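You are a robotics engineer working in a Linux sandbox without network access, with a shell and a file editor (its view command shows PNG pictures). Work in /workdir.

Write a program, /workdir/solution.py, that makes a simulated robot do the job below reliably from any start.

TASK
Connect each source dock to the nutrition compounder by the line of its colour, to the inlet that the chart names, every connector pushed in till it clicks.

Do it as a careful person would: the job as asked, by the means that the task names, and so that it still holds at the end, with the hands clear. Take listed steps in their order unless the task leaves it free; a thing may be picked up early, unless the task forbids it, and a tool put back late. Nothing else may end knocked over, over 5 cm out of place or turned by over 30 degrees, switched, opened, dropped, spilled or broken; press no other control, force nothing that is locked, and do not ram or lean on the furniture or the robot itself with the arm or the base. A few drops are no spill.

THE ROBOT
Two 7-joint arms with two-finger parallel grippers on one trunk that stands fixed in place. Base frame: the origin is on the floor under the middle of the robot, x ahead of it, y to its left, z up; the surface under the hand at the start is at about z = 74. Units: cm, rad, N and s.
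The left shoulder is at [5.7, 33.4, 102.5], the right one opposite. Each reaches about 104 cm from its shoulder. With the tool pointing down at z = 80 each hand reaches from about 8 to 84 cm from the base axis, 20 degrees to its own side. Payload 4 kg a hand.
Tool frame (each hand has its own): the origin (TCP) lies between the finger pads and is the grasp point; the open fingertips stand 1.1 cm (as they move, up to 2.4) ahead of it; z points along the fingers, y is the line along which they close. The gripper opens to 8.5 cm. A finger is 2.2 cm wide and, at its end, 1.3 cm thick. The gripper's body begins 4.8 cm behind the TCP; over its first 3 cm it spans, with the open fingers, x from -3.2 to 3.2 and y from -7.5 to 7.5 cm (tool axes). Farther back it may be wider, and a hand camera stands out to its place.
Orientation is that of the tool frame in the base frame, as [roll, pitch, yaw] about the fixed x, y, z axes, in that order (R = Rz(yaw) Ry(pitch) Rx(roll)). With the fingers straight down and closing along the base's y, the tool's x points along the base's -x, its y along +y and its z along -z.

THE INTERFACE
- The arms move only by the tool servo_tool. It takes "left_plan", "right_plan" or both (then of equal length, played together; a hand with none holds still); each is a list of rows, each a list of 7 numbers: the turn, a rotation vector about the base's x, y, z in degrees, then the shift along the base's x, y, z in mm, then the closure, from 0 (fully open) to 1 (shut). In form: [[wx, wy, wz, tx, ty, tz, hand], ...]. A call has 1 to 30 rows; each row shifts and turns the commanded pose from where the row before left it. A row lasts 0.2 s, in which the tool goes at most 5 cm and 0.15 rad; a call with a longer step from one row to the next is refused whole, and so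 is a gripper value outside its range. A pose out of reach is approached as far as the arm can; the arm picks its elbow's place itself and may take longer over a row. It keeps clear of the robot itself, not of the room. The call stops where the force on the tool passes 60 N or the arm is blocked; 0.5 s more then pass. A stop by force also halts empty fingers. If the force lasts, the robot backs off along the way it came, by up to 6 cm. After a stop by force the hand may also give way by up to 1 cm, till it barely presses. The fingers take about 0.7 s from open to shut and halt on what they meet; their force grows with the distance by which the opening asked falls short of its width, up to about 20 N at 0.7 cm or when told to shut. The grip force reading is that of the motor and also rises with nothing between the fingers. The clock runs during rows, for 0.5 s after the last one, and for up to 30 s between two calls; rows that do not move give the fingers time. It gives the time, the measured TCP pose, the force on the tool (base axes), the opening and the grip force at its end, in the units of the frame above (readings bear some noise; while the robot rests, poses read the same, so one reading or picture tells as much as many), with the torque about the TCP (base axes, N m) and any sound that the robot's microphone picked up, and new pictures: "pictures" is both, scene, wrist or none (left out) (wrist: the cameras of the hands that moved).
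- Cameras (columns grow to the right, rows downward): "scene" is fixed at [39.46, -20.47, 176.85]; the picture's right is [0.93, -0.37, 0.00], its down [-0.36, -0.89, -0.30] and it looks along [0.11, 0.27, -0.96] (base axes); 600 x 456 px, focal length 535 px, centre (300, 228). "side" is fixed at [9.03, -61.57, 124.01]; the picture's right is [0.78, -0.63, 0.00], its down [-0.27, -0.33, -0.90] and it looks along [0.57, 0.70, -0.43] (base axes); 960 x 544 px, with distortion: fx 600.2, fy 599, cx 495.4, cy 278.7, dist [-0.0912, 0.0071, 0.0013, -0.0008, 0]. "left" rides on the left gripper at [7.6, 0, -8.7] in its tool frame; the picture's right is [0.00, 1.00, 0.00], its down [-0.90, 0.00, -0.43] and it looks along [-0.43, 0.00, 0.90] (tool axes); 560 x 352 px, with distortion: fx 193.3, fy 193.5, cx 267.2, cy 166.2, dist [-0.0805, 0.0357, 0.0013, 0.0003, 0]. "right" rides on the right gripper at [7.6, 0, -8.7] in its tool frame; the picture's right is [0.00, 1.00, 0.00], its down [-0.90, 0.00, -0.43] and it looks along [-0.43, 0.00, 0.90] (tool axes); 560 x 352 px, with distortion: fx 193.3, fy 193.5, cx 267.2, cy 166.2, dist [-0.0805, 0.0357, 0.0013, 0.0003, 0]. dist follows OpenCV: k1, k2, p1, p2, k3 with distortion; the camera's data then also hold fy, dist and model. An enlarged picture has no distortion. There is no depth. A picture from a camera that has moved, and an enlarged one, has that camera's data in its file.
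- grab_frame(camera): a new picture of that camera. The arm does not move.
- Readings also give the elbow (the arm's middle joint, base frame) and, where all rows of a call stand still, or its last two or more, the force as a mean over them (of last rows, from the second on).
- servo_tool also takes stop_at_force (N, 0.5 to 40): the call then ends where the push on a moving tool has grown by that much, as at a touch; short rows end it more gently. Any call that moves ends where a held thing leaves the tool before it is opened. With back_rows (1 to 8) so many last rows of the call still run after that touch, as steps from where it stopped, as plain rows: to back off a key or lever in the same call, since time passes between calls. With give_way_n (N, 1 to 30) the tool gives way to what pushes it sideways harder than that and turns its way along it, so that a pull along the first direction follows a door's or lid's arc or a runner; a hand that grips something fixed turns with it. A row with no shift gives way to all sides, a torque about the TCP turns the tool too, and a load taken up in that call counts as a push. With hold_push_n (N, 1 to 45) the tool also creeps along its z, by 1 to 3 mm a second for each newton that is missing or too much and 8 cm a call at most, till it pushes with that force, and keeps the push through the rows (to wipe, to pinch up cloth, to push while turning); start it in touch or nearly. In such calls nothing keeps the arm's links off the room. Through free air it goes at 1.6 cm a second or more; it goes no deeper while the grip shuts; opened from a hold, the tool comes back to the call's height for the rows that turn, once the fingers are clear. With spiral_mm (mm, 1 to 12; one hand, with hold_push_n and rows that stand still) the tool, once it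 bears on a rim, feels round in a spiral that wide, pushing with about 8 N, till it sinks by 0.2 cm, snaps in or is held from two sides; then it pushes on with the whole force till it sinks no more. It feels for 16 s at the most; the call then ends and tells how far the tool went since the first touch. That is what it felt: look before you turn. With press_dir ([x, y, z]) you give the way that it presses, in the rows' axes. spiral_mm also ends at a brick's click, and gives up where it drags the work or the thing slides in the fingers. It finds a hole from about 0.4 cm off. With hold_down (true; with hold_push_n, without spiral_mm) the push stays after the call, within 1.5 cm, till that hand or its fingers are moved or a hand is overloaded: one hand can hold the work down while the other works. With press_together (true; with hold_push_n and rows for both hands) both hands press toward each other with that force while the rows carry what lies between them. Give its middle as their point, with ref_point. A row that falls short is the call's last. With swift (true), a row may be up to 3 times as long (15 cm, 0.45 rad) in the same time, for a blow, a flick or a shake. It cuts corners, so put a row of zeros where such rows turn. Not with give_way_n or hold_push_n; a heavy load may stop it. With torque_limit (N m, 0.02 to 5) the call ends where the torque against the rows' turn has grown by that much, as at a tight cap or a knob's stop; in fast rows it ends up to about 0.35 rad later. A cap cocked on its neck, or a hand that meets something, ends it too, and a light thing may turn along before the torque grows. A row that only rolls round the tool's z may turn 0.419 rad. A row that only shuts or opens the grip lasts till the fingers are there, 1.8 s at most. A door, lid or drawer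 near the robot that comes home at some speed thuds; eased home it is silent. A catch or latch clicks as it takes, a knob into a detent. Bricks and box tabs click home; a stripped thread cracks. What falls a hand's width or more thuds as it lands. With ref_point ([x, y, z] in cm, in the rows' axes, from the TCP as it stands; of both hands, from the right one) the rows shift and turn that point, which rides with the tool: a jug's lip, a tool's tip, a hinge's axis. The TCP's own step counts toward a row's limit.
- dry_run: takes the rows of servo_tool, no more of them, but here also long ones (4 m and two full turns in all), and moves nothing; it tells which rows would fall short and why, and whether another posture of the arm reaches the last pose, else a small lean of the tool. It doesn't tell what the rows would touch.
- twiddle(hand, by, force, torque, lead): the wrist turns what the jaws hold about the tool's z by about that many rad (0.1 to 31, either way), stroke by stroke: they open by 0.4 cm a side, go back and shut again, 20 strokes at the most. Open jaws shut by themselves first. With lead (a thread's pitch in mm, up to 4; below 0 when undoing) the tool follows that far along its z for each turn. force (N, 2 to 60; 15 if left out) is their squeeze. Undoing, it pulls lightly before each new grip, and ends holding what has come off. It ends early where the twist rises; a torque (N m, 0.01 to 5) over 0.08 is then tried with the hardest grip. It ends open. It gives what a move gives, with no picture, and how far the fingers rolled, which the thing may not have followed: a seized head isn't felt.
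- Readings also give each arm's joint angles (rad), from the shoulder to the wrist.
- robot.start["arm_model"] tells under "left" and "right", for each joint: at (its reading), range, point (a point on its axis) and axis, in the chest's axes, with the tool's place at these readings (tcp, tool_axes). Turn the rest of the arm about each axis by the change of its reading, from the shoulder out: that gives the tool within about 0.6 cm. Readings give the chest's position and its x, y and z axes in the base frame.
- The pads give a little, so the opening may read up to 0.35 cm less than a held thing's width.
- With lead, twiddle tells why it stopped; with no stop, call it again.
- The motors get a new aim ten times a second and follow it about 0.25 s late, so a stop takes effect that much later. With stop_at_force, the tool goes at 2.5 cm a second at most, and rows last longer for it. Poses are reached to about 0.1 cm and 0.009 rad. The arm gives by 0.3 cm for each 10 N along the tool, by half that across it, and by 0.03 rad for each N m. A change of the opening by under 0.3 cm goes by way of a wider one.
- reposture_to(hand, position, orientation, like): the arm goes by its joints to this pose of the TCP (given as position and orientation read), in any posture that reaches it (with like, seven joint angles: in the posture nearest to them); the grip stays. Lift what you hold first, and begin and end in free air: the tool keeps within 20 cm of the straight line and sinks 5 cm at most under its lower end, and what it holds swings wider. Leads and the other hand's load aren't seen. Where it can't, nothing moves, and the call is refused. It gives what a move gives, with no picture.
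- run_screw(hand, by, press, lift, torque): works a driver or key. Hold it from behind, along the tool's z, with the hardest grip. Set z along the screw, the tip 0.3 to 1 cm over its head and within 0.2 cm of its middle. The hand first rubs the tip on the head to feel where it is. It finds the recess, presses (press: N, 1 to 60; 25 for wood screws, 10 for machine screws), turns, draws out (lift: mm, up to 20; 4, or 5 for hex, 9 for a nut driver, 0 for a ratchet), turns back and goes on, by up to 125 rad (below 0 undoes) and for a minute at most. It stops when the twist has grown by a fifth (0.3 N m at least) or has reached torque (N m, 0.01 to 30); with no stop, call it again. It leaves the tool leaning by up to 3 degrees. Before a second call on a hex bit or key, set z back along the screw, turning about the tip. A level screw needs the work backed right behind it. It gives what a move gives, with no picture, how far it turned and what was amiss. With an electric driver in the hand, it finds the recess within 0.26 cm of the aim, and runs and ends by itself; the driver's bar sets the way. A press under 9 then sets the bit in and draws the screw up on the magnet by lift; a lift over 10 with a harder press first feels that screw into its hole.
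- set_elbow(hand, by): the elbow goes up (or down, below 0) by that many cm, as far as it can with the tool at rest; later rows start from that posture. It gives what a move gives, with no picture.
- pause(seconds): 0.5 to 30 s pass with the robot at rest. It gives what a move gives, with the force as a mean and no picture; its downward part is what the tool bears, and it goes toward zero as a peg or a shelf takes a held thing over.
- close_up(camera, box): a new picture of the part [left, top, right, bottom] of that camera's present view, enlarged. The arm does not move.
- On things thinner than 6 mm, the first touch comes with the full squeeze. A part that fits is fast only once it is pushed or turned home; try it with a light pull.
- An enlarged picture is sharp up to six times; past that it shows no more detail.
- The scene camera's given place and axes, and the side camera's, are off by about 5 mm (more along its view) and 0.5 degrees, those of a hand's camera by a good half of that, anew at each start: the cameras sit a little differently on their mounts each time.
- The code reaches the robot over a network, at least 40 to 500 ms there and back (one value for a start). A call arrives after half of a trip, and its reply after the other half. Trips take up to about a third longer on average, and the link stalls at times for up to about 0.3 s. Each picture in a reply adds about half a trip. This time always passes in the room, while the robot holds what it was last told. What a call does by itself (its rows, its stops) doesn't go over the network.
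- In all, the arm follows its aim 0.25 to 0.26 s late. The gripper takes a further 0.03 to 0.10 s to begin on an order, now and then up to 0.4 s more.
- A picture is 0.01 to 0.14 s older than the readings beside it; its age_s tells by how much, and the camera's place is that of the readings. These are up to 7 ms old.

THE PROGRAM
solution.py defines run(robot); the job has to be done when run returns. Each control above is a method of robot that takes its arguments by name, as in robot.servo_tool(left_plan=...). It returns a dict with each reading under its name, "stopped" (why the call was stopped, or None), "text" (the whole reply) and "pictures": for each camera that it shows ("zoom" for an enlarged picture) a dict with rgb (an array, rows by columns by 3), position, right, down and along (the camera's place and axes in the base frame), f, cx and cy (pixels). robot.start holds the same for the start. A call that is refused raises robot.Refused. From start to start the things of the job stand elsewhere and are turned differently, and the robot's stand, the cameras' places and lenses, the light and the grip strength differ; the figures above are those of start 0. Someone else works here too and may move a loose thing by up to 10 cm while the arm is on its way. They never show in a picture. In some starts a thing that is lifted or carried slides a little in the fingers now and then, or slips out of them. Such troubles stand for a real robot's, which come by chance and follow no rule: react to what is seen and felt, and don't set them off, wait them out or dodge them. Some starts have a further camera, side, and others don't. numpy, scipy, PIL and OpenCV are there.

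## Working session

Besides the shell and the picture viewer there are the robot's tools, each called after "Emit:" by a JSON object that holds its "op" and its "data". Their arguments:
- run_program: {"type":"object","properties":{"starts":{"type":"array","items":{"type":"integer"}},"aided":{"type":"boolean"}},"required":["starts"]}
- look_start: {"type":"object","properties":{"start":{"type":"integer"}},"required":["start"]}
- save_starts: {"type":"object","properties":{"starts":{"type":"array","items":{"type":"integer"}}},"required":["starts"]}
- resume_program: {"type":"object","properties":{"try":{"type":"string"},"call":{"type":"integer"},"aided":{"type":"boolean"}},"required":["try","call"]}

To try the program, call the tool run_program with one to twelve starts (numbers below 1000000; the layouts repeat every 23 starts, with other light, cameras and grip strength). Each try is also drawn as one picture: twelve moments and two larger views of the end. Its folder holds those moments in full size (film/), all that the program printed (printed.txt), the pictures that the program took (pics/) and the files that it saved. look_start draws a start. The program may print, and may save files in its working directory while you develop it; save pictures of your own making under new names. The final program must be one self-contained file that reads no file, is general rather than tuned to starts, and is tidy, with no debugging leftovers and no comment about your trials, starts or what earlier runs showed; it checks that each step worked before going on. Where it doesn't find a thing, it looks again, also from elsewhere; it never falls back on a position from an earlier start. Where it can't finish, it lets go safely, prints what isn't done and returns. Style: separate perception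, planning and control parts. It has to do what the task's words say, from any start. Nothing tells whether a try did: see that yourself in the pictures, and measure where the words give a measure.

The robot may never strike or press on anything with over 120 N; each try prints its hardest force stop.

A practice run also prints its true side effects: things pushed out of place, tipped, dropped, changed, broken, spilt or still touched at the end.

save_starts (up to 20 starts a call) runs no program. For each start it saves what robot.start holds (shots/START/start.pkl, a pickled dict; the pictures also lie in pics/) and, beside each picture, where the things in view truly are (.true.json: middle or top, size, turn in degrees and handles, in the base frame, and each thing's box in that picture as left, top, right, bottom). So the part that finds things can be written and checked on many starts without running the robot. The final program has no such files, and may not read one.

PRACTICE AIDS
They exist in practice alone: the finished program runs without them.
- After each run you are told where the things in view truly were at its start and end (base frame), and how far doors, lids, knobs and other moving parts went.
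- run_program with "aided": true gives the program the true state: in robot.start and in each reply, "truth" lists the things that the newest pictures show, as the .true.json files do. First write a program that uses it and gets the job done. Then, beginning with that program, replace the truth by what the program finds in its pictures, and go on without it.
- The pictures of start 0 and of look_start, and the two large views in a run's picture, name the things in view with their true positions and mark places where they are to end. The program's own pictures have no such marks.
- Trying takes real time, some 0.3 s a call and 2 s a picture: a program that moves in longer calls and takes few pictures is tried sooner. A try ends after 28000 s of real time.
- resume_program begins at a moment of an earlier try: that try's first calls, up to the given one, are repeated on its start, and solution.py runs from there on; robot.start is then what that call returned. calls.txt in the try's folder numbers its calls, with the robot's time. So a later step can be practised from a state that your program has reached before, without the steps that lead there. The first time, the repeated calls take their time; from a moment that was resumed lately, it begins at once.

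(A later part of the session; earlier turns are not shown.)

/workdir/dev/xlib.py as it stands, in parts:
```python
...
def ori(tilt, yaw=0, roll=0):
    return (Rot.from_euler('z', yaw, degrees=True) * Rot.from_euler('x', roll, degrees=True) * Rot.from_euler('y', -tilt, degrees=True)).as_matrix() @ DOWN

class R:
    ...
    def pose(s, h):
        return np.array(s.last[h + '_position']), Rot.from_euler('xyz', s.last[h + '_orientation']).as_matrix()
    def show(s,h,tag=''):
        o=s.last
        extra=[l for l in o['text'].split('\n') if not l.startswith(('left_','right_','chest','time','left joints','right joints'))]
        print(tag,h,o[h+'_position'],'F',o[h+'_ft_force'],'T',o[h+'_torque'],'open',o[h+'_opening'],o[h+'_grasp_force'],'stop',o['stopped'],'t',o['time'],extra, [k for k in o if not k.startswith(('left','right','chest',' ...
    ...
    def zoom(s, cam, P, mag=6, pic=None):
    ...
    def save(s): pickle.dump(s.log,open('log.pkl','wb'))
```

Emit:
{"op": "run_program", "data": {"starts": [0], "aided": true}}

```text
start 0: the program ran to its end; ended at 17 s after 13 calls; force stops 0; side effects: none; picture: runs/008_start0/film.png
truly, at the start (base frame, cm): yellow line middle [55.5, 9.2, 74.3]; yellow connector middle [68.0, 13.8, 74.7], turned -102.0 degrees; yellow connector middle [65.1, 0.1, 74.7], turned -102.0 degrees; red line middle [48.9, 31.3, 74.3]; red connector middle [56.6, 42.2, 74.7], turned -67.0 degrees; red connector middle [62.1, 29.3, 74.7], turned -67.0 degrees; green line middle [45.0, -25.0, 74.3]; green connector middle [55.0, -16.3, 74.7], turned -81.0 degrees; green connector middle [57.3, -30.1, 74.7], turned -80.0 degrees; blue line middle [46.7, 15.6, 74.4]; blue connector middle [59.7, 18.3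, 74.7], turned -110.0 degrees; blue connector middle [54.9, 5.1, 74.8], turned -110.0 degrees; amino acid bottle middle [76.3, 30.5, 87.9], turned -90.0 degrees; glucose bottle middle [76.3, 22.0, 87.9], turned -90.0 degrees; saline bottle middle [76.3, -12.0, 87.9], turned -90.0 degrees; sterile water bottle middle [76.3, -20.5, 87.9], turned -90.0 degrees
truly, at the end (base frame, cm): yellow line middle [55.5, 9.2, 74.3]; yellow connector middle [68.0, 13.8, 74.7], turned -102.0 degrees; yellow connector middle [65.1, 0.1, 74.7], turned -102.0 degrees; red line middle [48.9, 31.3, 74.3]; red connector middle [56.6, 42.2, 74.7], turned -67.0 degrees; red connector middle [62.1, 29.3, 74.7], turned -67.0 degrees; green line middle [45.0, -25.0, 74.3]; green connector middle [55.0, -16.3, 74.7], turned -81.0 degrees; green connector middle [57.3, -30.1, 74.7], turned -80.0 degrees; blue line middle [46.7, 15.6, 74.4]; blue connector middle [59.7, 18.3, 74.7], turned -110.0 degrees; blue connector middle [54.9, 5.1, 74.8], turned -110.0 degrees; sterile water bottle middle [76.3, -20.5, 87.9], turned -90.0 degrees; saline bottle middle [76.3, -12.0, 87.9], turned -90.0 degrees; amino acid bottle middle [76.3, 30.5, 87.9], turned -90.0 degrees; glucose bottle middle [76.3, 22.0, 87.9], turned -90.0 degrees
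move left [44.92, 44.91, 104.07] F [-0.1, -0.3, 1.2] T [0.03, -0.02, 0.0] open 8.51 0.1 stop None t 1.8 [] []
      err [-0.08 -0.09  0.07] [-0.18 -0.17 -0.07] q [-1.127, 0.6, -1.393, 1.56, 0.59, 1.477, 2.854]
move right [49.94, -19.98, 98.08] F [-0.6, 1.4, 0.4] T [-0.06, 0.03, 0.03] open 2.75 0.1 stop None t 4.0 [] []
      err [-0.06  0.02  0.08] [0.07 0.26 0.09] q [0.195, 0.634, -0.314, 1.255, 0.272, 1.573, 1.847]
rows right [49.92, -19.98, 98.05] F [-0.4, 0.3, -1.1] T [0.03, 0.0, 0.01] open 2.75 0.1 stop None t 5.0 [] []
move right [50.07, -20.0, 97.99] F [-0.7, 1.0, 0.0] T [-0.02, -0.06, 0.03] open 2.75 0.0 stop None t 9.2 [] []
      err [ 0.07  0.   -0.01] [ 0.11  0.17 -0.29] q [-0.126, 0.843, -1.075, 1.237, 0.696, 1.751, 3.063]
rows right [50.08, -20.0, 98.01] F [1.2, -0.2, -0.4] T [0.0, -0.01, -0.02] open 2.75 0.1 stop None t 10.2 [] []
move right [50.08, -20.0, 98.0] F [0.2, -0.6, -0.2] T [0.01, -0.01, 0.02] open 8.53 0.0 stop None t 12.2 [] []
      err [0.08 0.   0.  ] [ 0.11  0.01 -0.26] q [-0.124, 0.843, -1.072, 1.237, 0.696, 1.751, 3.063]
rows right [50.08, -20.0, 98.0] F [-0.2, -0.3, 0.4] T [0.02, -0.02, 0.02] open 8.53 0.1 stop None t 13.3 [] []
move right [50.0, -19.98, 97.98] F [-1.2, -0.2, -0.3] T [0.01, 0.0, -0.01] open 1.45 0.0 stop None t 15.3 [] []
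      err [ 0.    0.02 -0.02] [0.03 0.09 0.14] q [-0.124, 0.841, -1.073, 1.241, 0.696, 1.749, 3.067]
rows right [50.0, -19.98, 97.98] F [0.3, 0.8, 0.6] T [0.03, 0.04, 0.04] open 1.45 0.0 stop None t 16.3 [] []
```

View /workdir/dev/m2.png

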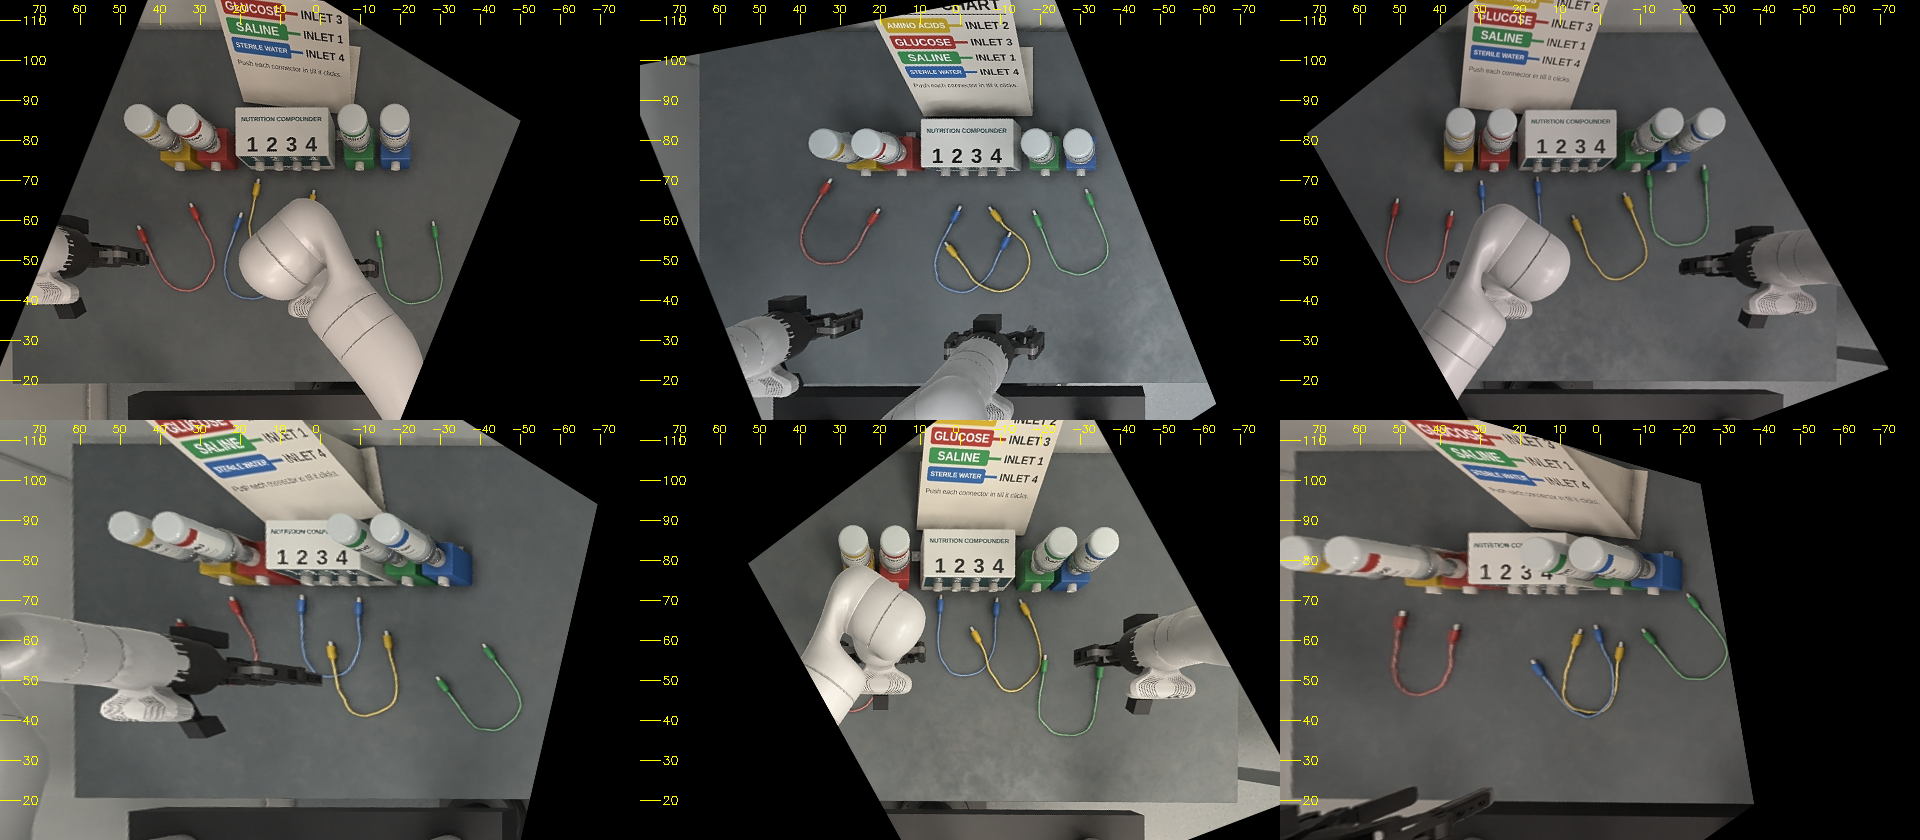

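```bash
cd /workdir; cat > dev/outline.py <<'E'
import pickle,numpy as np,cv2
from scipy.spatial.transform import Rotation as Rot
L=[z for z in pickle.load(open('runs/008_start0/log.pkl','rb')) if 'cam' in z]
out=[]
for k,z in enumerate(L):
    if k==3: continue
    p=z['pictures']['zoom']; rd=z['reading']
    P=np.array(rd['right_position']); R=Rot.from_euler('xyz',rd['right_orientation']).as_matrix()
    s=24
    Z,A=np.meshgrid(np.arange(-24,4,1/s),np.arange(-12,12,1/s),indexing='ij')
    V=P+Z[...,None]*R[:,2]+A[...,None]*R[:,0 if k==0 else 1]-p['position']
    u=p['cx']+p['f']*(V@p['right'])/(V@p['along']); v=p['cy']+p['f']*(V@p['down'])/(V@p['along'])
    im=cv2.remap(p['rgb'],u.astype('f4'),v.astype('f4'),1)[:,:,::-1].copy()
    im=(255*(im/255)**.55).astype('u1')
    ov=im.copy()
    for a in range(-12,12,2): cv2.line(ov,((a+12)*s,0),((a+12)*s,9999),(0,0,255) if a==0 else (0,255,255)); cv2.putText(im,str(a),((a+12)*s+2,12),0,.4,(0,0,255))
    for a in range(-24,4,2): cv2.line(ov,(0,(a+24)*s),(9999,(a+24)*s),(0,0,255) if a==0 else (0,255,255)); cv2.putText(im,str(a),(2,(a+24)*s-2),0,.4,(0,0,255))
    out.append(cv2.addWeighted(im,.65,ov,.35,0))
cv2.imwrite('dev/m2.png',np.hstack(out))
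E
python3 dev/outline.py
```

```text
(no output)
```

View /workdir/dev/m2.png

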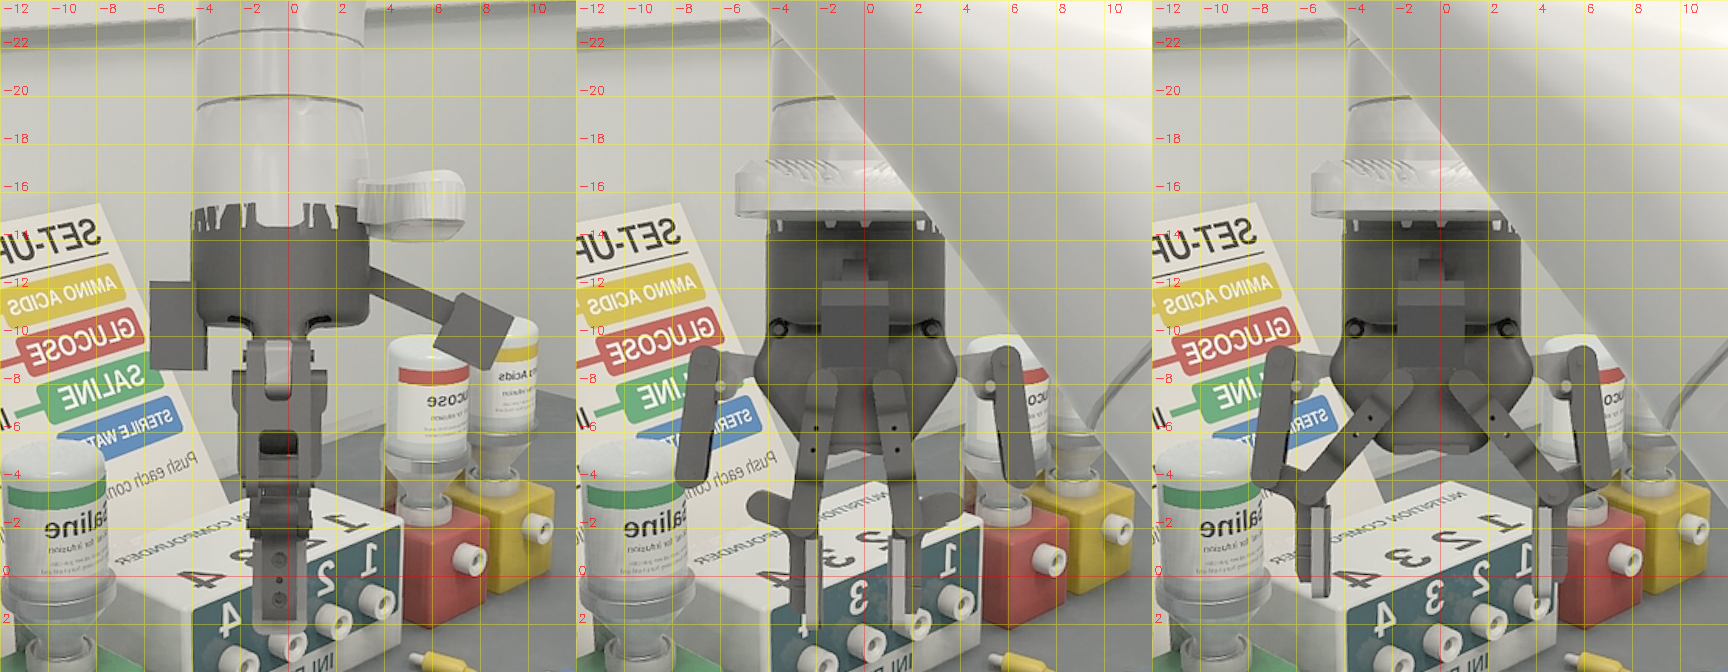

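```bash
cd /workdir; cat > dev/xlib2.py <<'E'
from xlib import *
class C(R):
    "tracks the commanded pose"
    def __init__(s,robot):
        R.__init__(s,robot); s.cmd={h:s.pose(h) for h in ('left','right')}
    def step(s,h,d,w=(0,0,0),n=1,still=0,**kw):
        d=np.array(d,float); w=np.array(w,float)
        rows=[[*np.degrees(w/n),*(d*10/n),s.grip[h]]]*n+[[0,0,0,0,0,0,s.grip[h]]]*still
        s.last=s.r.servo_tool(**{h+'_plan':[list(map(float,r)) for r in rows]},**kw)
        p,Rm=s.cmd[h]; s.cmd[h]=(p+d,Rot.from_rotvec(w).as_matrix()@Rm)
        if s.last['stopped']: s.cmd[h]=s.pose(h)
        return s.last
    def go(s,h,p,O,grip=None,step=4,**kw):
        if grip is not None: s.grip[h]=grip
        p0,R0=s.cmd[h]; w=Rot.from_matrix(O@R0.T).as_rotvec(); d=np.array(p)-p0
        n=int(max(1,np.ceil(np.linalg.norm(d)/step),np.ceil(np.linalg.norm(w)/.12)))
        return s.step(h,d,w,n,**kw)
    def err(s,h,p,O):
        p1,R1=s.pose(h); return p1-p, Rot.from_matrix(R1@O.T).as_rotvec()
E
cat > solution.py <<'E'
import sys; sys.path.insert(0,'/workdir/dev')
from xlib2 import *
def conn(r,col,near):
    T=r.last.get('truth') or r.r.grab_frame(camera='scene')['truth']
    t=min([t for t in T if t['name']==col+' connector'],key=lambda t:np.linalg.norm(np.array(t['centre'])-near))
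    return np.array(t['centre']),t['yaw']+90,t['tilt']-90
def run(robot):
    r=C(robot); h='left'
    r.go('right',[40,-45,104],ori(20))
    near=np.array([56.6,42.2,74.7]); S=np.array([70.1,30.5,79.0])
    r.go(h,[50,40,90],ori(15),pictures='both')
    for tilt,dy,dz,dp in [(15,0,0,0),(15,0,-.2,0),(15,0,.2,0),(15,0,0,6),(15,0,0,-6),(15,.25,0,0),(15,0,-.4,0),(15,0,.4,0),(25,0,0,0),(25,0,-.2,0),(25,0,0,6),(20,0,0,0),(20,0,-.2,4)]:
        c,yaw,pit=conn(r,'red',near)
        th=np.radians(tilt); a=np.array([np.cos(np.radians(yaw)),np.sin(np.radians(yaw)),0]); O=ori(tilt,yaw)
        front=2.35*np.sin(th)+1.1*np.cos(th)+0.25
        g=c+a*(0.95-front); g[2]=74+2.35*np.cos(th)+1.1*np.sin(th)
        r.go(h,g+[0,0,3],O,grip=0.68)
        r.go(h,g+[0,0,-.4],O,stop_at_force=3,step=.5)
        r.step(h,[0,0,0.03]); r.grip[h]=1; r.step(h,[0,0,0])
        p,_=r.pose(h); print('TRIAL',tilt,dy,dz,dp,'grasp z',p[2],'vs',round(g[2],2),'open',r.last['left_opening'],r.last['left_ft_force'])
        r.step(h,[0,0,6],n=2)
        O=ori(tilt); r.go(h,[64,30.5,82],O)
        c,yaw,pit=conn(r,'red',r.pose(h)[0]); p,Rm=r.pose(h); loc=Rm.T@(c-p); print('  in hand',(c-p).round(2),yaw,pit)
        O=ori(tilt+dp-pit); P=S+[0,dy,dz]-O@loc
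        r.go(h,P-[2.2,0,0],O)
        for i in range(26):
            e,w=r.err(h,P,O); F=np.array(r.last['left_ft_force'])
            d=-(e-F/30); d[0]=0.0 if i==0 else (.3 if e[0]<-1.3 and F[0]>-2 else .15)
            o=r.step(h,d,-w*.7,still=2)
            e,w=r.err(h,P,O); c,yaw,pit=conn(r,'red',S)
            print('   e',e.round(2),np.degrees(w).round(1),'F',o['left_ft_force'],'c',c,yaw,pit,o.get('heard',''))
            if o['left_ft_force'][0]<-19: break
        for i in range(24):
            e,w=r.err(h,P,O); F=np.array(r.last['left_ft_force'])
            d=-(e-F/30); d[0]=-.6 if F[0]<-8 else -.25
            o=r.step(h,d,-w*.7)
            if F[0]>3 or o.get('heard'): print('      pull',o['left_ft_force'],round(e[0],2),o.get('heard',''),end=';')
            if r.err(h,P,O)[0][0]<-1.6: break
        print()
        O=ori(tilt,5); r.go(h,[61,38,81],O); r.go(h,[58,40,g[2]+.3],O); r.grip[h]=.68; r.step(h,[0,0,0]); r.step(h,[0,0,3]); near=np.array([59,40,74.7])
E
```

```text
(no output)
```

Emit:
{"op": "run_program", "data": {"starts": [0], "aided": true}}

```text
start 0: the program ran to its end; ended at 718 s after 523 calls; force stops 0; side effects: none; picture: runs/009_start0/film.png
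truly, at the start (base frame, cm): yellow line middle [55.5, 9.2, 74.3]; yellow connector middle [68.0, 13.8, 74.7], turned -102.0 degrees; yellow connector middle [65.1, 0.1, 74.7], turned -102.0 degrees; red line middle [48.9, 31.3, 74.3]; red connector middle [56.6, 42.2, 74.7], turned -67.0 degrees; red connector middle [62.1, 29.3, 74.7], turned -67.0 degrees; green line middle [45.0, -25.0, 74.3]; green connector middle [55.0, -16.3, 74.7], turned -81.0 degrees; green connector middle [57.3, -30.1, 74.7], turned -80.0 degrees; blue line middle [46.7, 15.6, 74.4]; blue connector middle [59.7, 18.3, 74.7], turned -110.0 degrees; blue connector middle [54.9, 5.1, 74.8], turned -110.0 degrees; amino acid bottle middle [76.3, 30.5, 87.9], turned -90.0 degrees; glucose bottle middle [76.3, 22.0, 87.9], turned -90.0 degrees; saline bottle middle [76.3, -12.0, 87.9], turned -90.0 degrees; sterile water bottle middle [76.3, -20.5, 87.9], turned -90.0 degrees
truly, at the end (base frame, cm): yellow line middle [55.5, 9.2, 74.3]; yellow connector middle [68.0, 13.8, 74.7], turned -102.0 degrees; yellow connector middle [65.1, 0.1, 74.7], turned -102.0 degrees; red line middle [52.0, 28.9, 74.3]; red connector middle [59.4, 40.4, 74.7], turned -69.0 degrees; red connector middle [66.0, 22.3, 74.8], turned -91.0 degrees; green line middle [45.0, -25.0, 74.3]; green connector middle [55.0, -16.3, 74.7], turned -81.0 degrees; green connector middle [57.3, -30.1, 74.7], turned -80.0 degrees; blue line middle [46.7, 15.6, 74.4]; blue connector middle [59.7, 18.3, 74.8], turned -109.0 degrees; blue connector middle [54.9, 5.1, 74.8], turned -110.0 degrees; amino acid bottle middle [76.2, 30.5, 87.9], turned -90.0 degrees; glucose bottle middle [76.3, 22.0, 87.9], turned -90.0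 degrees
 0.07 -0.03 -0.04] [-0.2  0.1  0. ] F [-12.9, -0.6, -0.1] c [70.1 30.5 79. ] 0.0 1 
   e [ 0.07 -0.03 -0.04] [-0.2  0.3 -0. ] F [-14.9, -1.1, 0.6] c [70.1 30.5 79. ] 0.0 1 
   e [ 0.08 -0.06 -0.03] [0.5 0.4 0.2] F [-18.2, -1.5, 1.3] c [70.1 30.5 79. ] 0.0 1 
   e [ 0.07 -0.04 -0.04] [-0.1  0.1  0. ] F [-20.5, -1.3, -0.2] c [70.1 30.5 79. ] 0.0 1 
      pull [7.7, -0.6, -3.2] 0.04 ;      pull [8.5, -1.3, -1.1] 0.02 ;      pull [3.0, -1.0, 2.6] -0.16 ;      pull [-0.4, -0.8, 3.7] -0.65 pop;
TRIAL 20 0 -0.2 4 grasp z 76.66 vs 76.58 open 1.48 [0.3, -1.6, 0.6]
  in hand [ 1.09 -0.04 -1.92] 0.0 0
   e [-2.15  0.08  0.12] [-0.  -0.1 -0.1] F [-0.4, -0.6, -0.5] c [67.9 30.6 78.9] 0.0 4 
   e [-1.9  -0.06 -0.02] [0.2 0.3 0.4] F [1.0, -0.5, 0.8] c [68.2 30.5 78.8] 0.0 4 
   e [-1.63 -0.03 -0.02] [-0.  -0.1 -0.1] F [0.6, 0.4, -0.3] c [68.5 30.5 78.8] 0.0 4 
   e [-1.29  0.08  0.02] [-0.  -0.2 -0.1] F [0.1, 0.1, -0.4] c [68.8 30.6 78.9] 0.0 4 
   e [-1.09 -0.05  0.02] [ 0.2  0.3 -0. ] F [0.2, 0.1, -0.6] c [69.  30.5 78.8] 0.0 4 
   e [-1.   -0.03 -0.01] [ 0.  -0.2 -0.1] F [-0.8, -0.8, 0.4] c [69.1 30.5 78.8] 0.0 5 
   e [-0.9  -0.03 -0.01] [-0.2  0.1  0.1] F [-0.9, -1.9, -0.8] c [69.2 30.5 78.8] 0.0 5 
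   e [-0.84 -0.04  0.01] [-0.1  0.2  0.2] F [-4.0, -1.5, 0.9] c [69.3 30.5 78.8] 0.0 5 
   e [-0.64 -0.03  0.01] [-0.1  0.1  0.2] F [-3.1, -1.5, 0.2] c [69.5 30.5 78.8] 0.0 5 
   e [-0.6  -0.02  0.01] [ 0.3  0.2 -0.3] F [-5.0, -2.2, 0.2] c [69.5 30.5 78.8] 0.0 5 
   e [-0.55 -0.04 -0.01] [ 0.1 -0.2  0. ] F [-6.3, -0.4, 1.4] c [69.6 30.5 78.8] 0.0 5 
   e [-0.49 -0.04  0.  ] [ 0.1 -0.1  0. ] F [-8.3, -0.6, 2.0] c [69.6 30.5 78.8] 0.0 5 
   e [-0.39 -0.04  0.02] [ 0.   0.3 -0.1] F [-10.1, -2.2, 1.4] c [69.7 30.5 78.8] 0.0 4 
   e [-0.34 -0.04  0.02] [ 0.1  0.3 -0.1] F [-11.7, -0.5, 2.2] c [69.7 30.5 78.8] 0.0 4 
   e [-0.08 -0.04  0.01] [-0.2 -0.   0. ] F [-9.8, -1.2, 1.2] c [70.  30.5 78.8] 0.0 5 snap
   e [ 0.04 -0.01  0.04] [-0.3  0.2 -0. ] F [-11.4, -2.3, 0.8] c [70.1 30.5 78.9] 0.0 5 
   e [ 0.05 -0.02  0.04] [ 0.2  0.3 -0. ] F [-12.9, 0.1, 1.5] c [70.1 30.5 78.9] 0.0 5 
   e [ 0.13 -0.05  0.03] [ 0.1 -0.   0.1] F [-16.0, -0.4, 2.7] c [70.1 30.5 78.9] 0.0 4 
   e [ 0.14 -0.05  0.04] [0.2 0.2 0. ] F [-15.2, -0.1, 1.7] c [70.1 30.5 78.9] 0.0 4 
   e [ 0.14 -0.04  0.03] [-0.2 -0.   0. ] F [-19.2, 0.1, 3.1] c [70.1 30.5 78.9] 0.0 4 
      pull [8.4, -1.5, 0.5] 0.09 ;      pull [8.9, -0.4, 0.2] 0.02 ;      pull [1.0, 0.1, 4.5] -0.24 ;      pull [0.1, -0.1, 0.4] -0.77 pop;
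```

```bash
cd /workdir; python3 - <<'E'
import re
T=open('runs/009_start0/printed.txt').read().split('TRIAL')[1:]
for t in T:
    L=t.split('\n'); print(L[0],'|',L[1])
    E=[l for l in L if l.startswith('   e')]
    s=[i for i,l in enumerate(E) if 'snap' in l]
    if s: print('   ',E[s[0]-1]); print('   ',E[s[0]])
    else: print('    NO SNAP')
    print('   ',E[-1]); print('   ',[l for l in L if 'pull' in l][:1])
E
```

```text
 15 0 0 0 grasp z 76.63 vs 76.55 open 1.47 [0.7, -0.8, 1.3] |   in hand [ 1.07 -0.03 -1.83] 0.0 0
       e [-0.28 -0.01  0.  ] [ 0.  -0.  -0.2] F [-11.6, -0.8, 1.1] c [69.8 30.5 79. ] 0.0 1 
       e [ 0.01 -0.    0.02] [ 0.  -0.  -0.2] F [-8.7, 0.3, -0.1] c [70.1 30.5 79. ] 0.0 1 snap
       e [ 0.29 -0.02  0.09] [ 0.1 -0.  -0.1] F [-19.3, 0.7, 3.9] c [70.2 30.5 79. ] 0.0 0 
    ['      pull [7.4, -1.6, -1.0] 0.21 ;      pull [8.2, -1.2, 2.3] 0.19 ;      pull [9.6, -2.3, 1.3] 0.08 ;      pull [1.7, -0.5, 2.9] -0.14 pop;']
 15 0 -0.2 0 grasp z 76.62 vs 76.55 open 1.48 [0.5, 0.5, 0.6] |   in hand [ 0.87 -0.01 -1.86] 0.0 0
       e [-0.1 -0.   0.1] [ 0.1 -0.  -0.3] F [-9.9, -0.6, 2.6] c [70.  30.5 78.8] 1.0 5 
       e [-0.   -0.01  0.11] [0.  0.1 0.1] F [-9.7, 0.7, 4.0] c [70.  30.5 78.8] 1.0 5 snap
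       e [ 0.1  -0.02  0.13] [ 0.   0.3 -0. ] F [-20.5, 0.0, 5.3] c [70.1 30.5 78.9] 1.0 5 
    ['      pull [9.4, -1.7, 1.3] 0.05 ;      pull [10.7, -1.9, 0.4] 0.03 ;      pull [0.6, -1.4, 5.8] -0.21 pop;']
 15 0 0.2 0 grasp z 76.63 vs 76.55 open 1.45 [0.6, -1.1, 0.7] |   in hand [ 0.9   0.02 -1.85] 0.0 0
    NO SNAP
       e [0.12 0.02 0.01] [ 0.   0.3 -0.2] F [-19.8, 0.1, 2.6] c [70.  30.5 78.9] 0.0 4 
    ['      pull [8.5, -1.0, 2.5] 0.09 ;      pull [0.1, 1.1, 0.5] -0.07 ;']
 15 0 0 6 grasp z 76.62 vs 76.55 open 1.49 [-0.2, 1.5, 1.2] |   in hand [ 0.96  0.07 -1.9 ] 0.0 0
       e [-0.14  0.05 -0.06] [ 0.2 -0.   0.4] F [-9.0, 2.1, -1.8] c [69.9 30.5 78.9] 0.0 2 
       e [-0.02  0.1  -0.07] [-0.  -0.1 -0.3] F [-9.3, 2.4, -1.6] c [70.1 30.5 78.9] 0.0 2 snap
       e [0.16 0.05 0.  ] [-0.   0.1  0. ] F [-20.4, 3.1, 2.0] c [70.2 30.5 79. ] 0.0 0 
    ['      pull [5.8, 2.1, -3.4] 0.13 ;      pull [8.7, 0.6, -4.3] 0.12 ;      pull [10.1, 1.5, -2.5] -0.01 ;      pull [2.1, 1.8, 1.3] -0.21 ;      pull [-0.3, 0.2, -0.1] -0.66 pop;']
 15 0 0 -6 grasp z 76.62 vs 76.55 open 1.45 [0.1, -1.2, 0.5] |   in hand [ 0.9  -0.04 -1.96] 0.0 0
       e [-0.17 -0.05  0.06] [ 0.1  0.1 -0.3] F [-8.1, -0.9, 3.1] c [69.9 30.5 79.1] 0.0 -3 
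       e [ 0.   -0.03  0.04] [-0.3 -0.2  0. ] F [-9.8, -1.4, 2.1] c [70.1 30.5 79.1] 0.0 -3 snap
       e [ 0.1  -0.03  0.  ] [-0.2 -0.1  0.2] F [-19.1, -0.6, 2.8] c [70.2 30.5 79. ] 0.0 -1 
    ['      pull [8.9, -0.9, -2.7] 0.05 ;      pull [8.7, -1.2, -0.1] -0.07 ;      pull [2.8, -0.3, 5.2] -0.22 ;      pull [0.8, -1.4, 4.6] -0.68 pop;']
 15 0.25 0 0 grasp z 76.62 vs 76.55 open 1.48 [0.0, 0.4, 1.6] |   in hand [ 0.84 -0.03 -1.89] 0.0 0
       e [-0.36 -0.27  0.01] [ 0.1  0.4 -0. ] F [-10.7, -6.7, 2.2] c [69.7 30.5 79. ] 0.0 0 
       e [-0.07 -0.27 -0.01] [ 0.1 -0.2 -0.1] F [-9.9, -7.2, -0.9] c [70.  30.5 79. ] 0.0 0 snap
       e [ 0.06 -0.27  0.02] [ 0.1  0.4 -0.2] F [-19.5, -7.9, 2.5] c [70.1 30.5 79. ] 0.0 0 
    ['      pull [7.4, -8.2, -3.8] 0.02 ;      pull [9.0, -8.2, -1.4] -0.03 ;      pull [2.8, -7.2, 0.4] -0.1 ;      pull [0.8, -7.4, 0.9] -0.62 pop;']
 15 0 -0.4 0 grasp z 76.62 vs 76.55 open 1.48 [0.4, -0.3, 1.5] |   in hand [ 0.92  0.02 -1.8 ] 0.0 0
       e [-0.11 -0.    0.37] [0.2 0.2 0.1] F [-10.0, 0.8, 11.4] c [69.9 30.5 78.9] 0.0 3 
       e [ 0.11 -0.    0.39] [0.2 0.3 0.1] F [-9.4, 1.9, 10.4] c [70.1 30.5 78.9] 0.0 3 snap
       e [0.14 0.01 0.39] [ 0.   0.3 -0. ] F [-19.4, -0.6, 13.1] c [70.1 30.5 78.9] 0.0 3 
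    ['      pull [8.4, 0.1, 5.7] 0.1 ;      pull [9.5, -0.6, 7.4] 0.08 ;      pull [10.1, 1.3, 10.5] -0.06 ;      pull [0.0, -0.4, -0.4] -0.26 pop;']
 15 0 0.4 0 grasp z 76.64 vs 76.55 open 1.51 [1.0, 1.1, 2.2] |   in hand [ 1.04  0.03 -1.83] 0.0 0
       e [-0.34  0.01 -0.11] [-0.2  0.2 -0.1] F [-11.8, 0.6, -2.7] c [69.7 30.5 79.1] -1.0 -3 
       e [-0.03  0.01 -0.15] [-0.1  0.1  0.1] F [-7.6, 0.3, -5.6] c [70.  30.5 79.1] 0.0 -3 snap
       e [ 0.09  0.05 -0.14] [-0.4  0.2 -0.2] F [-19.4, 0.7, -3.3] c [70.1 30.5 79.1] -1.0 -3 
    ['      pull [10.0, -0.2, -7.6] 0.03 ;      pull [10.5, 0.2, -5.6] 0.01 ;      pull [3.1, 1.4, -0.5] -0.15 ;      pull [-0.1, -0.2, 0.2] -0.66 pop;']
 25 0 0 0 grasp z 76.66 vs 76.59 open 1.49 [-0.2, 0.9, 2.5] |   in hand [ 1.25 -0.06 -1.91] 0.0 0
       e [-0.34 -0.08 -0.01] [ 0.1  0.2 -0.3] F [-11.4, -1.9, -0.2] c [69.7 30.5 79. ] 0.0 0 
       e [-0.09 -0.05 -0.06] [ 0.1 -0.4  0. ] F [-8.7, -2.2, -0.5] c [70.  30.5 79. ] 0.0 1 snap
       e [ 0.1  -0.05 -0.04] [-0.2  0.2  0. ] F [-19.7, -2.2, 0.0] c [70.2 30.5 79. ] 0.0 0 
    ['      pull [7.6, -1.6, -4.2] 0.06 ;      pull [8.6, -1.0, -2.1] -0.09 ;      pull [2.7, -1.2, -1.0] -0.18 ;      pull [-0.4, -0.7, -2.0] -0.75 pop;']
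 25 0 -0.2 0 grasp z 76.69 vs 76.59 open 1.48 [0.0, 1.8, 1.8] |   in hand [ 1.35 -0.05 -1.88] 1.0 0
       e [-0.11 -0.05  0.04] [ 0.1 -0.3  0. ] F [-9.6, -1.2, 2.4] c [70.  30.5 78.9] -1.0 4 
       e [ 0.04 -0.04  0.06] [ 0.1 -0.2  0.1] F [-10.4, -2.2, 1.5] c [70.1 30.5 78.9] -1.0 4 snap
       e [ 0.24 -0.04  0.07] [ 0.3  0.4 -0.1] F [-20.5, -1.3, 2.6] c [70.1 30.5 78.9] -1.0 3 
    ['      pull [9.5, -2.7, -0.8] 0.19 ;      pull [8.6, -1.8, 1.5] 0.08 ;      pull [0.1, 0.8, 3.9] -0.16 pop;']
 25 0 0 6 grasp z 76.67 vs 76.59 open 1.48 [-0.5, 1.5, 1.2] |   in hand [ 1.29  0.01 -1.83] 0.0 1
       e [-0.3   0.01 -0.03] [ 0.2  0.6 -0.5] F [-11.9, 0.8, -0.3] c [69.7 30.5 78.8] -1.0 4 
       e [ 0.01 -0.01 -0.01] [ 0.1 -0.2 -0.1] F [-9.1, -1.1, -1.7] c [70.1 30.5 78.8] 0.0 5 snap
       e [0.19 0.02 0.06] [-0.1  0.4  0. ] F [-21.1, 0.2, 3.2] c [70.1 30.5 78.9] 0.0 3 
    ['      pull [7.0, 0.2, -2.0] 0.16 ;      pull [9.1, 0.1, -1.5] 0.15 ;      pull [3.3, 0.8, 3.0] -0.08 ;      pull [0.2, 1.3, 2.7] -0.43 pop;']
 20 0 0 0 grasp z 76.65 vs 76.58 open 1.47 [-0.4, -0.9, 0.3] |   in hand [ 1.04 -0.02 -1.92] 0.0 0
       e [-0.35 -0.03 -0.04] [ 0.1  0.4 -0.3] F [-11.5, -1.4, 1.0] c [69.7 30.5 79. ] 0.0 1 
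       e [-0.08 -0.05 -0.02] [0.2 0.1 0.2] F [-8.8, -0.5, -1.7] c [70.  30.5 79. ] 0.0 1 snap
       e [ 0.07 -0.04 -0.04] [-0.1  0.1  0. ] F [-20.5, -1.3, -0.2] c [70.1 30.5 79. ] 0.0 1 
    ['      pull [7.7, -0.6, -3.2] 0.04 ;      pull [8.5, -1.3, -1.1] 0.02 ;      pull [3.0, -1.0, 2.6] -0.16 ;      pull [-0.4, -0.8, 3.7] -0.65 pop;']
 20 0 -0.2 4 grasp z 76.66 vs 76.58 open 1.48 [0.3, -1.6, 0.6] |   in hand [ 1.09 -0.04 -1.92] 0.0 0
       e [-0.34 -0.04  0.02] [ 0.1  0.3 -0.1] F [-11.7, -0.5, 2.2] c [69.7 30.5 78.8] 0.0 4 
       e [-0.08 -0.04  0.01] [-0.2 -0.   0. ] F [-9.8, -1.2, 1.2] c [70.  30.5 78.8] 0.0 5 snap
       e [ 0.14 -0.04  0.03] [-0.2 -0.   0. ] F [-19.2, 0.1, 3.1] c [70.1 30.5 78.9] 0.0 4 
    ['      pull [8.4, -1.5, 0.5] 0.09 ;      pull [8.9, -0.4, 0.2] 0.02 ;      pull [1.0, 0.1, 4.5] -0.24 ;      pull [0.1, -0.1, 0.4] -0.77 pop;']
```

```bash
cd /workdir; cat > solution.py <<'E'
import sys; sys.path.insert(0,'/workdir/dev')
from xlib2 import *
CAM=np.array([7.6,0,-8.7])
def T(r,col):
    t=r.r.grab_frame(camera='scene')['truth']
    print('   T',[(x['name'][-4:],x['centre'],x.get('yaw',-90)+90,x.get('tilt'),x.get('top_z')) for x in t if x['name'].startswith(col)])
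    return [x for x in t if x['name']==col+' connector']
def tag(r,name):
    r.log[-1]['tag']=name
def box(r,h,b,name):
    z=r.r.close_up(camera=h,box=b); z['cam']=h; z['tag']=name; z['reading']={k:v for k,v in r.last.items() if k!='pictures'}; r.log.append(z)
def run(robot):
    r=C(robot)
    b={t['name']:t['centre'][1] for t in robot.start['truth'] if 'bottle' in t['name']}
    y0=b['glucose bottle']-17 if 'glucose bottle' in b else b['saline bottle']+17
    sg={'left':1,'right':-1}
    for h,s in sg.items():
        r.go(h,[48,18*s,104],ori(35)); box(r,h,[0,0,560,352],'first')
    r.go('right',[42,-40,106],ori(10))
    for h,s in sg.items():
        for cam,o in [([46,y0+s*10,88],ori(45)),([47,y0+s*20,88],ori(38,-s*22)),([47,y0+s*6,87],ori(58,s*15,s*0)),([47,y0+s*10,89],ori(45,0,s*25)),([47,y0+s*8,89],ori(42,0,-s*20))]:
            r.go(h,np.array(cam)-o@CAM,o); print(h,'q',r.last[h+'_joint angles'],r.last['stopped'],r.err(h,*r.cmd[h]))
            r.zoom(h,[71,y0+s*9.5,79],1.9); tag(r,'cal')
        o=ori(48); r.go(h,np.array([48,y0+s*4,100])-o@CAM,o); r.zoom(h,[92,y0,88],3); tag(r,'chart')
        r.go(h,[42,s*40,106],ori(10))
    for (xl,yl,tl),(xr,yr,tr) in [((42,42,0),(42,-12,0)),((58,26,-15),(58,-26,-15)),((42,12,0),(42,-42,0))]:
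        for h,(x,y,t) in (('left',(xl,yl,tl)),('right',(xr,yr,tr))):
            r.go(h,[x,y0+y,116],ori(t)); print(h,'q',r.last[h+'_joint angles'],r.last['stopped'],r.err(h,*r.cmd[h]))
        for h in sg: box(r,h,[107,0,427,201],'survey')
    r.save()
    for h,s in sg.items(): r.go(h,[42,s*42,106],ori(0))
    d=robot.dry_run(left_plan=[[0,0,0,100,-600,-200,0],[0,0,-120,0,0,0,0],[0,0,0,400,-300,0,0]]); print(d)
    spot={'red':16,'green':-16,'yellow':44,'blue':-44}
    for col in ['red','green','blue','yellow']:
        cs=T(r,col); c=np.array([x['centre'] for x in cs]); v=c[0]-c[1]; yaw=(np.degrees(np.arctan2(v[1],v[0]))+180)%180-90
        a=np.array([np.cos(np.radians(yaw)),np.sin(np.radians(yaw)),0]); g=c.mean(0)-17.3*a; g[2]=76.35
        s=np.sign(spot[col]); h='left' if s>0 else 'right'; O=ori(0,yaw+90*s)
        r.go(h,g+[0,0,20],O,grip=.5); r.go(h,g+[0,0,3],O,pictures='wrist'); r.go(h,g-[0,0,.3],O,stop_at_force=4); r.grip[h]=1; r.step(h,[0,0,0]); r.show(h,col); print(r.last[h+'_joint angles'])
        for dz in (6,12,18,24):
            r.go(h,g+[0,0,dz]+a*dz*.3,O,step=2); T(r,col)
        O=ori(0,90*s); p=np.array([27,y0+spot[col],76.6])
        r.go(h,p+[10,0,24],O,step=3); T(r,col)
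        r.go(h,p+[8,0,12],O,step=2); T(r,col)
        r.go(h,p+[4,0,3],O,step=2); r.go(h,p,O,step=2); r.grip[h]=.5; r.step(h,[0,0,0]); r.show(h,col); print(r.last[h+'_joint angles']); r.go(h,p+[0,0,20],O); T(r,col)
        r.go(h,[42,s*50,106],ori(0))
    S={'yellow':(y0+2.2,y0+25.5),'red':(y0-2.2,y0+17),'green':(y0+6.6,y0-17),'blue':(y0-6.6,y0-25.5)}
    for col in ['red','green','blue','yellow']:
        s=np.sign(spot[col]); h='left' if s>0 else 'right'
        for k in range(2):
            cs=[x for x in T(r,col) if x['centre'][2]<77.5]
            t=min(cs,key=lambda x:s*x['centre'][1]); c=np.array(t['centre']); yaw=t['yaw']+90; tilt=18
            th=np.radians(tilt); a=np.array([np.cos(np.radians(yaw)),np.sin(np.radians(yaw)),0]); O=ori(tilt,yaw)
            g=c-a*1.3; g[2]=74+2.35*np.cos(th)+1.1*np.sin(th)
            r.go(h,g+[0,0,18],O,grip=0.68); r.go(h,g+[0,0,4],O); r.zoom(h,c,4); tag(r,'pre '+col)
            r.go(h,g+[0,0,-.3],O,stop_at_force=4,step=.5); r.grip[h]=1; r.step(h,[0,0,0]); r.show(h,col); print(r.last[h+'_joint angles'])
            r.step(h,[0,0,8],n=4)
            O=ori(tilt); r.go(h,[61,S[col][k],84],O,step=2); r.zoom(h,r.pose(h)[0]+[1,0,-1.8],6); tag(r,'held '+col)
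            p,Rm=r.pose(h); t=min(T(r,col),key=lambda x:np.linalg.norm(x['centre']-p)); r.log[-1]['held']=t; loc=Rm.T@(t['centre']-p)
            O=ori(tilt-(t['tilt']-90)); P=np.array([70.1,S[col][k],79])-O@loc
            r.go(h,P-[1.8,0,0],O,step=2)
            for i in range(20):
                e,w=r.err(h,P,O); F=np.array(r.last[h+'_ft_force'])
                d=-(e-F/30); d[0]=0.0 if i==0 else (.5 if i==1 else .2)
                o=r.step(h,d,-w*.7,still=2)
                if o.get('heard') or o[h+'_ft_force'][0]<-19: print('push',i,o.get('heard'),o[h+'_ft_force']); break
            r.step(h,[.2,0,0]); r.step(h,[-.7,0,0]); r.grip[h]=.68; r.step(h,[0,0,0]); r.cmd[h]=r.pose(h)
            r.go(h,P+[-2,0,5],O); r.go(h,P+[-10,0,16],O)
        r.go(h,[42,s*50,106],ori(0))
    T(r,'')
    for (xl,yl,tl),(xr,yr,tr) in [((42,42,0),(42,-12,0)),((58,26,-15),(58,-26,-15)),((42,12,0),(42,-42,0))]:
        for h,(x,y,t) in (('left',(xl,yl,tl)),('right',(xr,yr,tr))):
            r.go(h,[x,y0+y,116],ori(t),grip=0)
        for h in sg: box(r,h,[107,0,427,201],'survey2')
    r.save()
E
```

```text
(no output)
```

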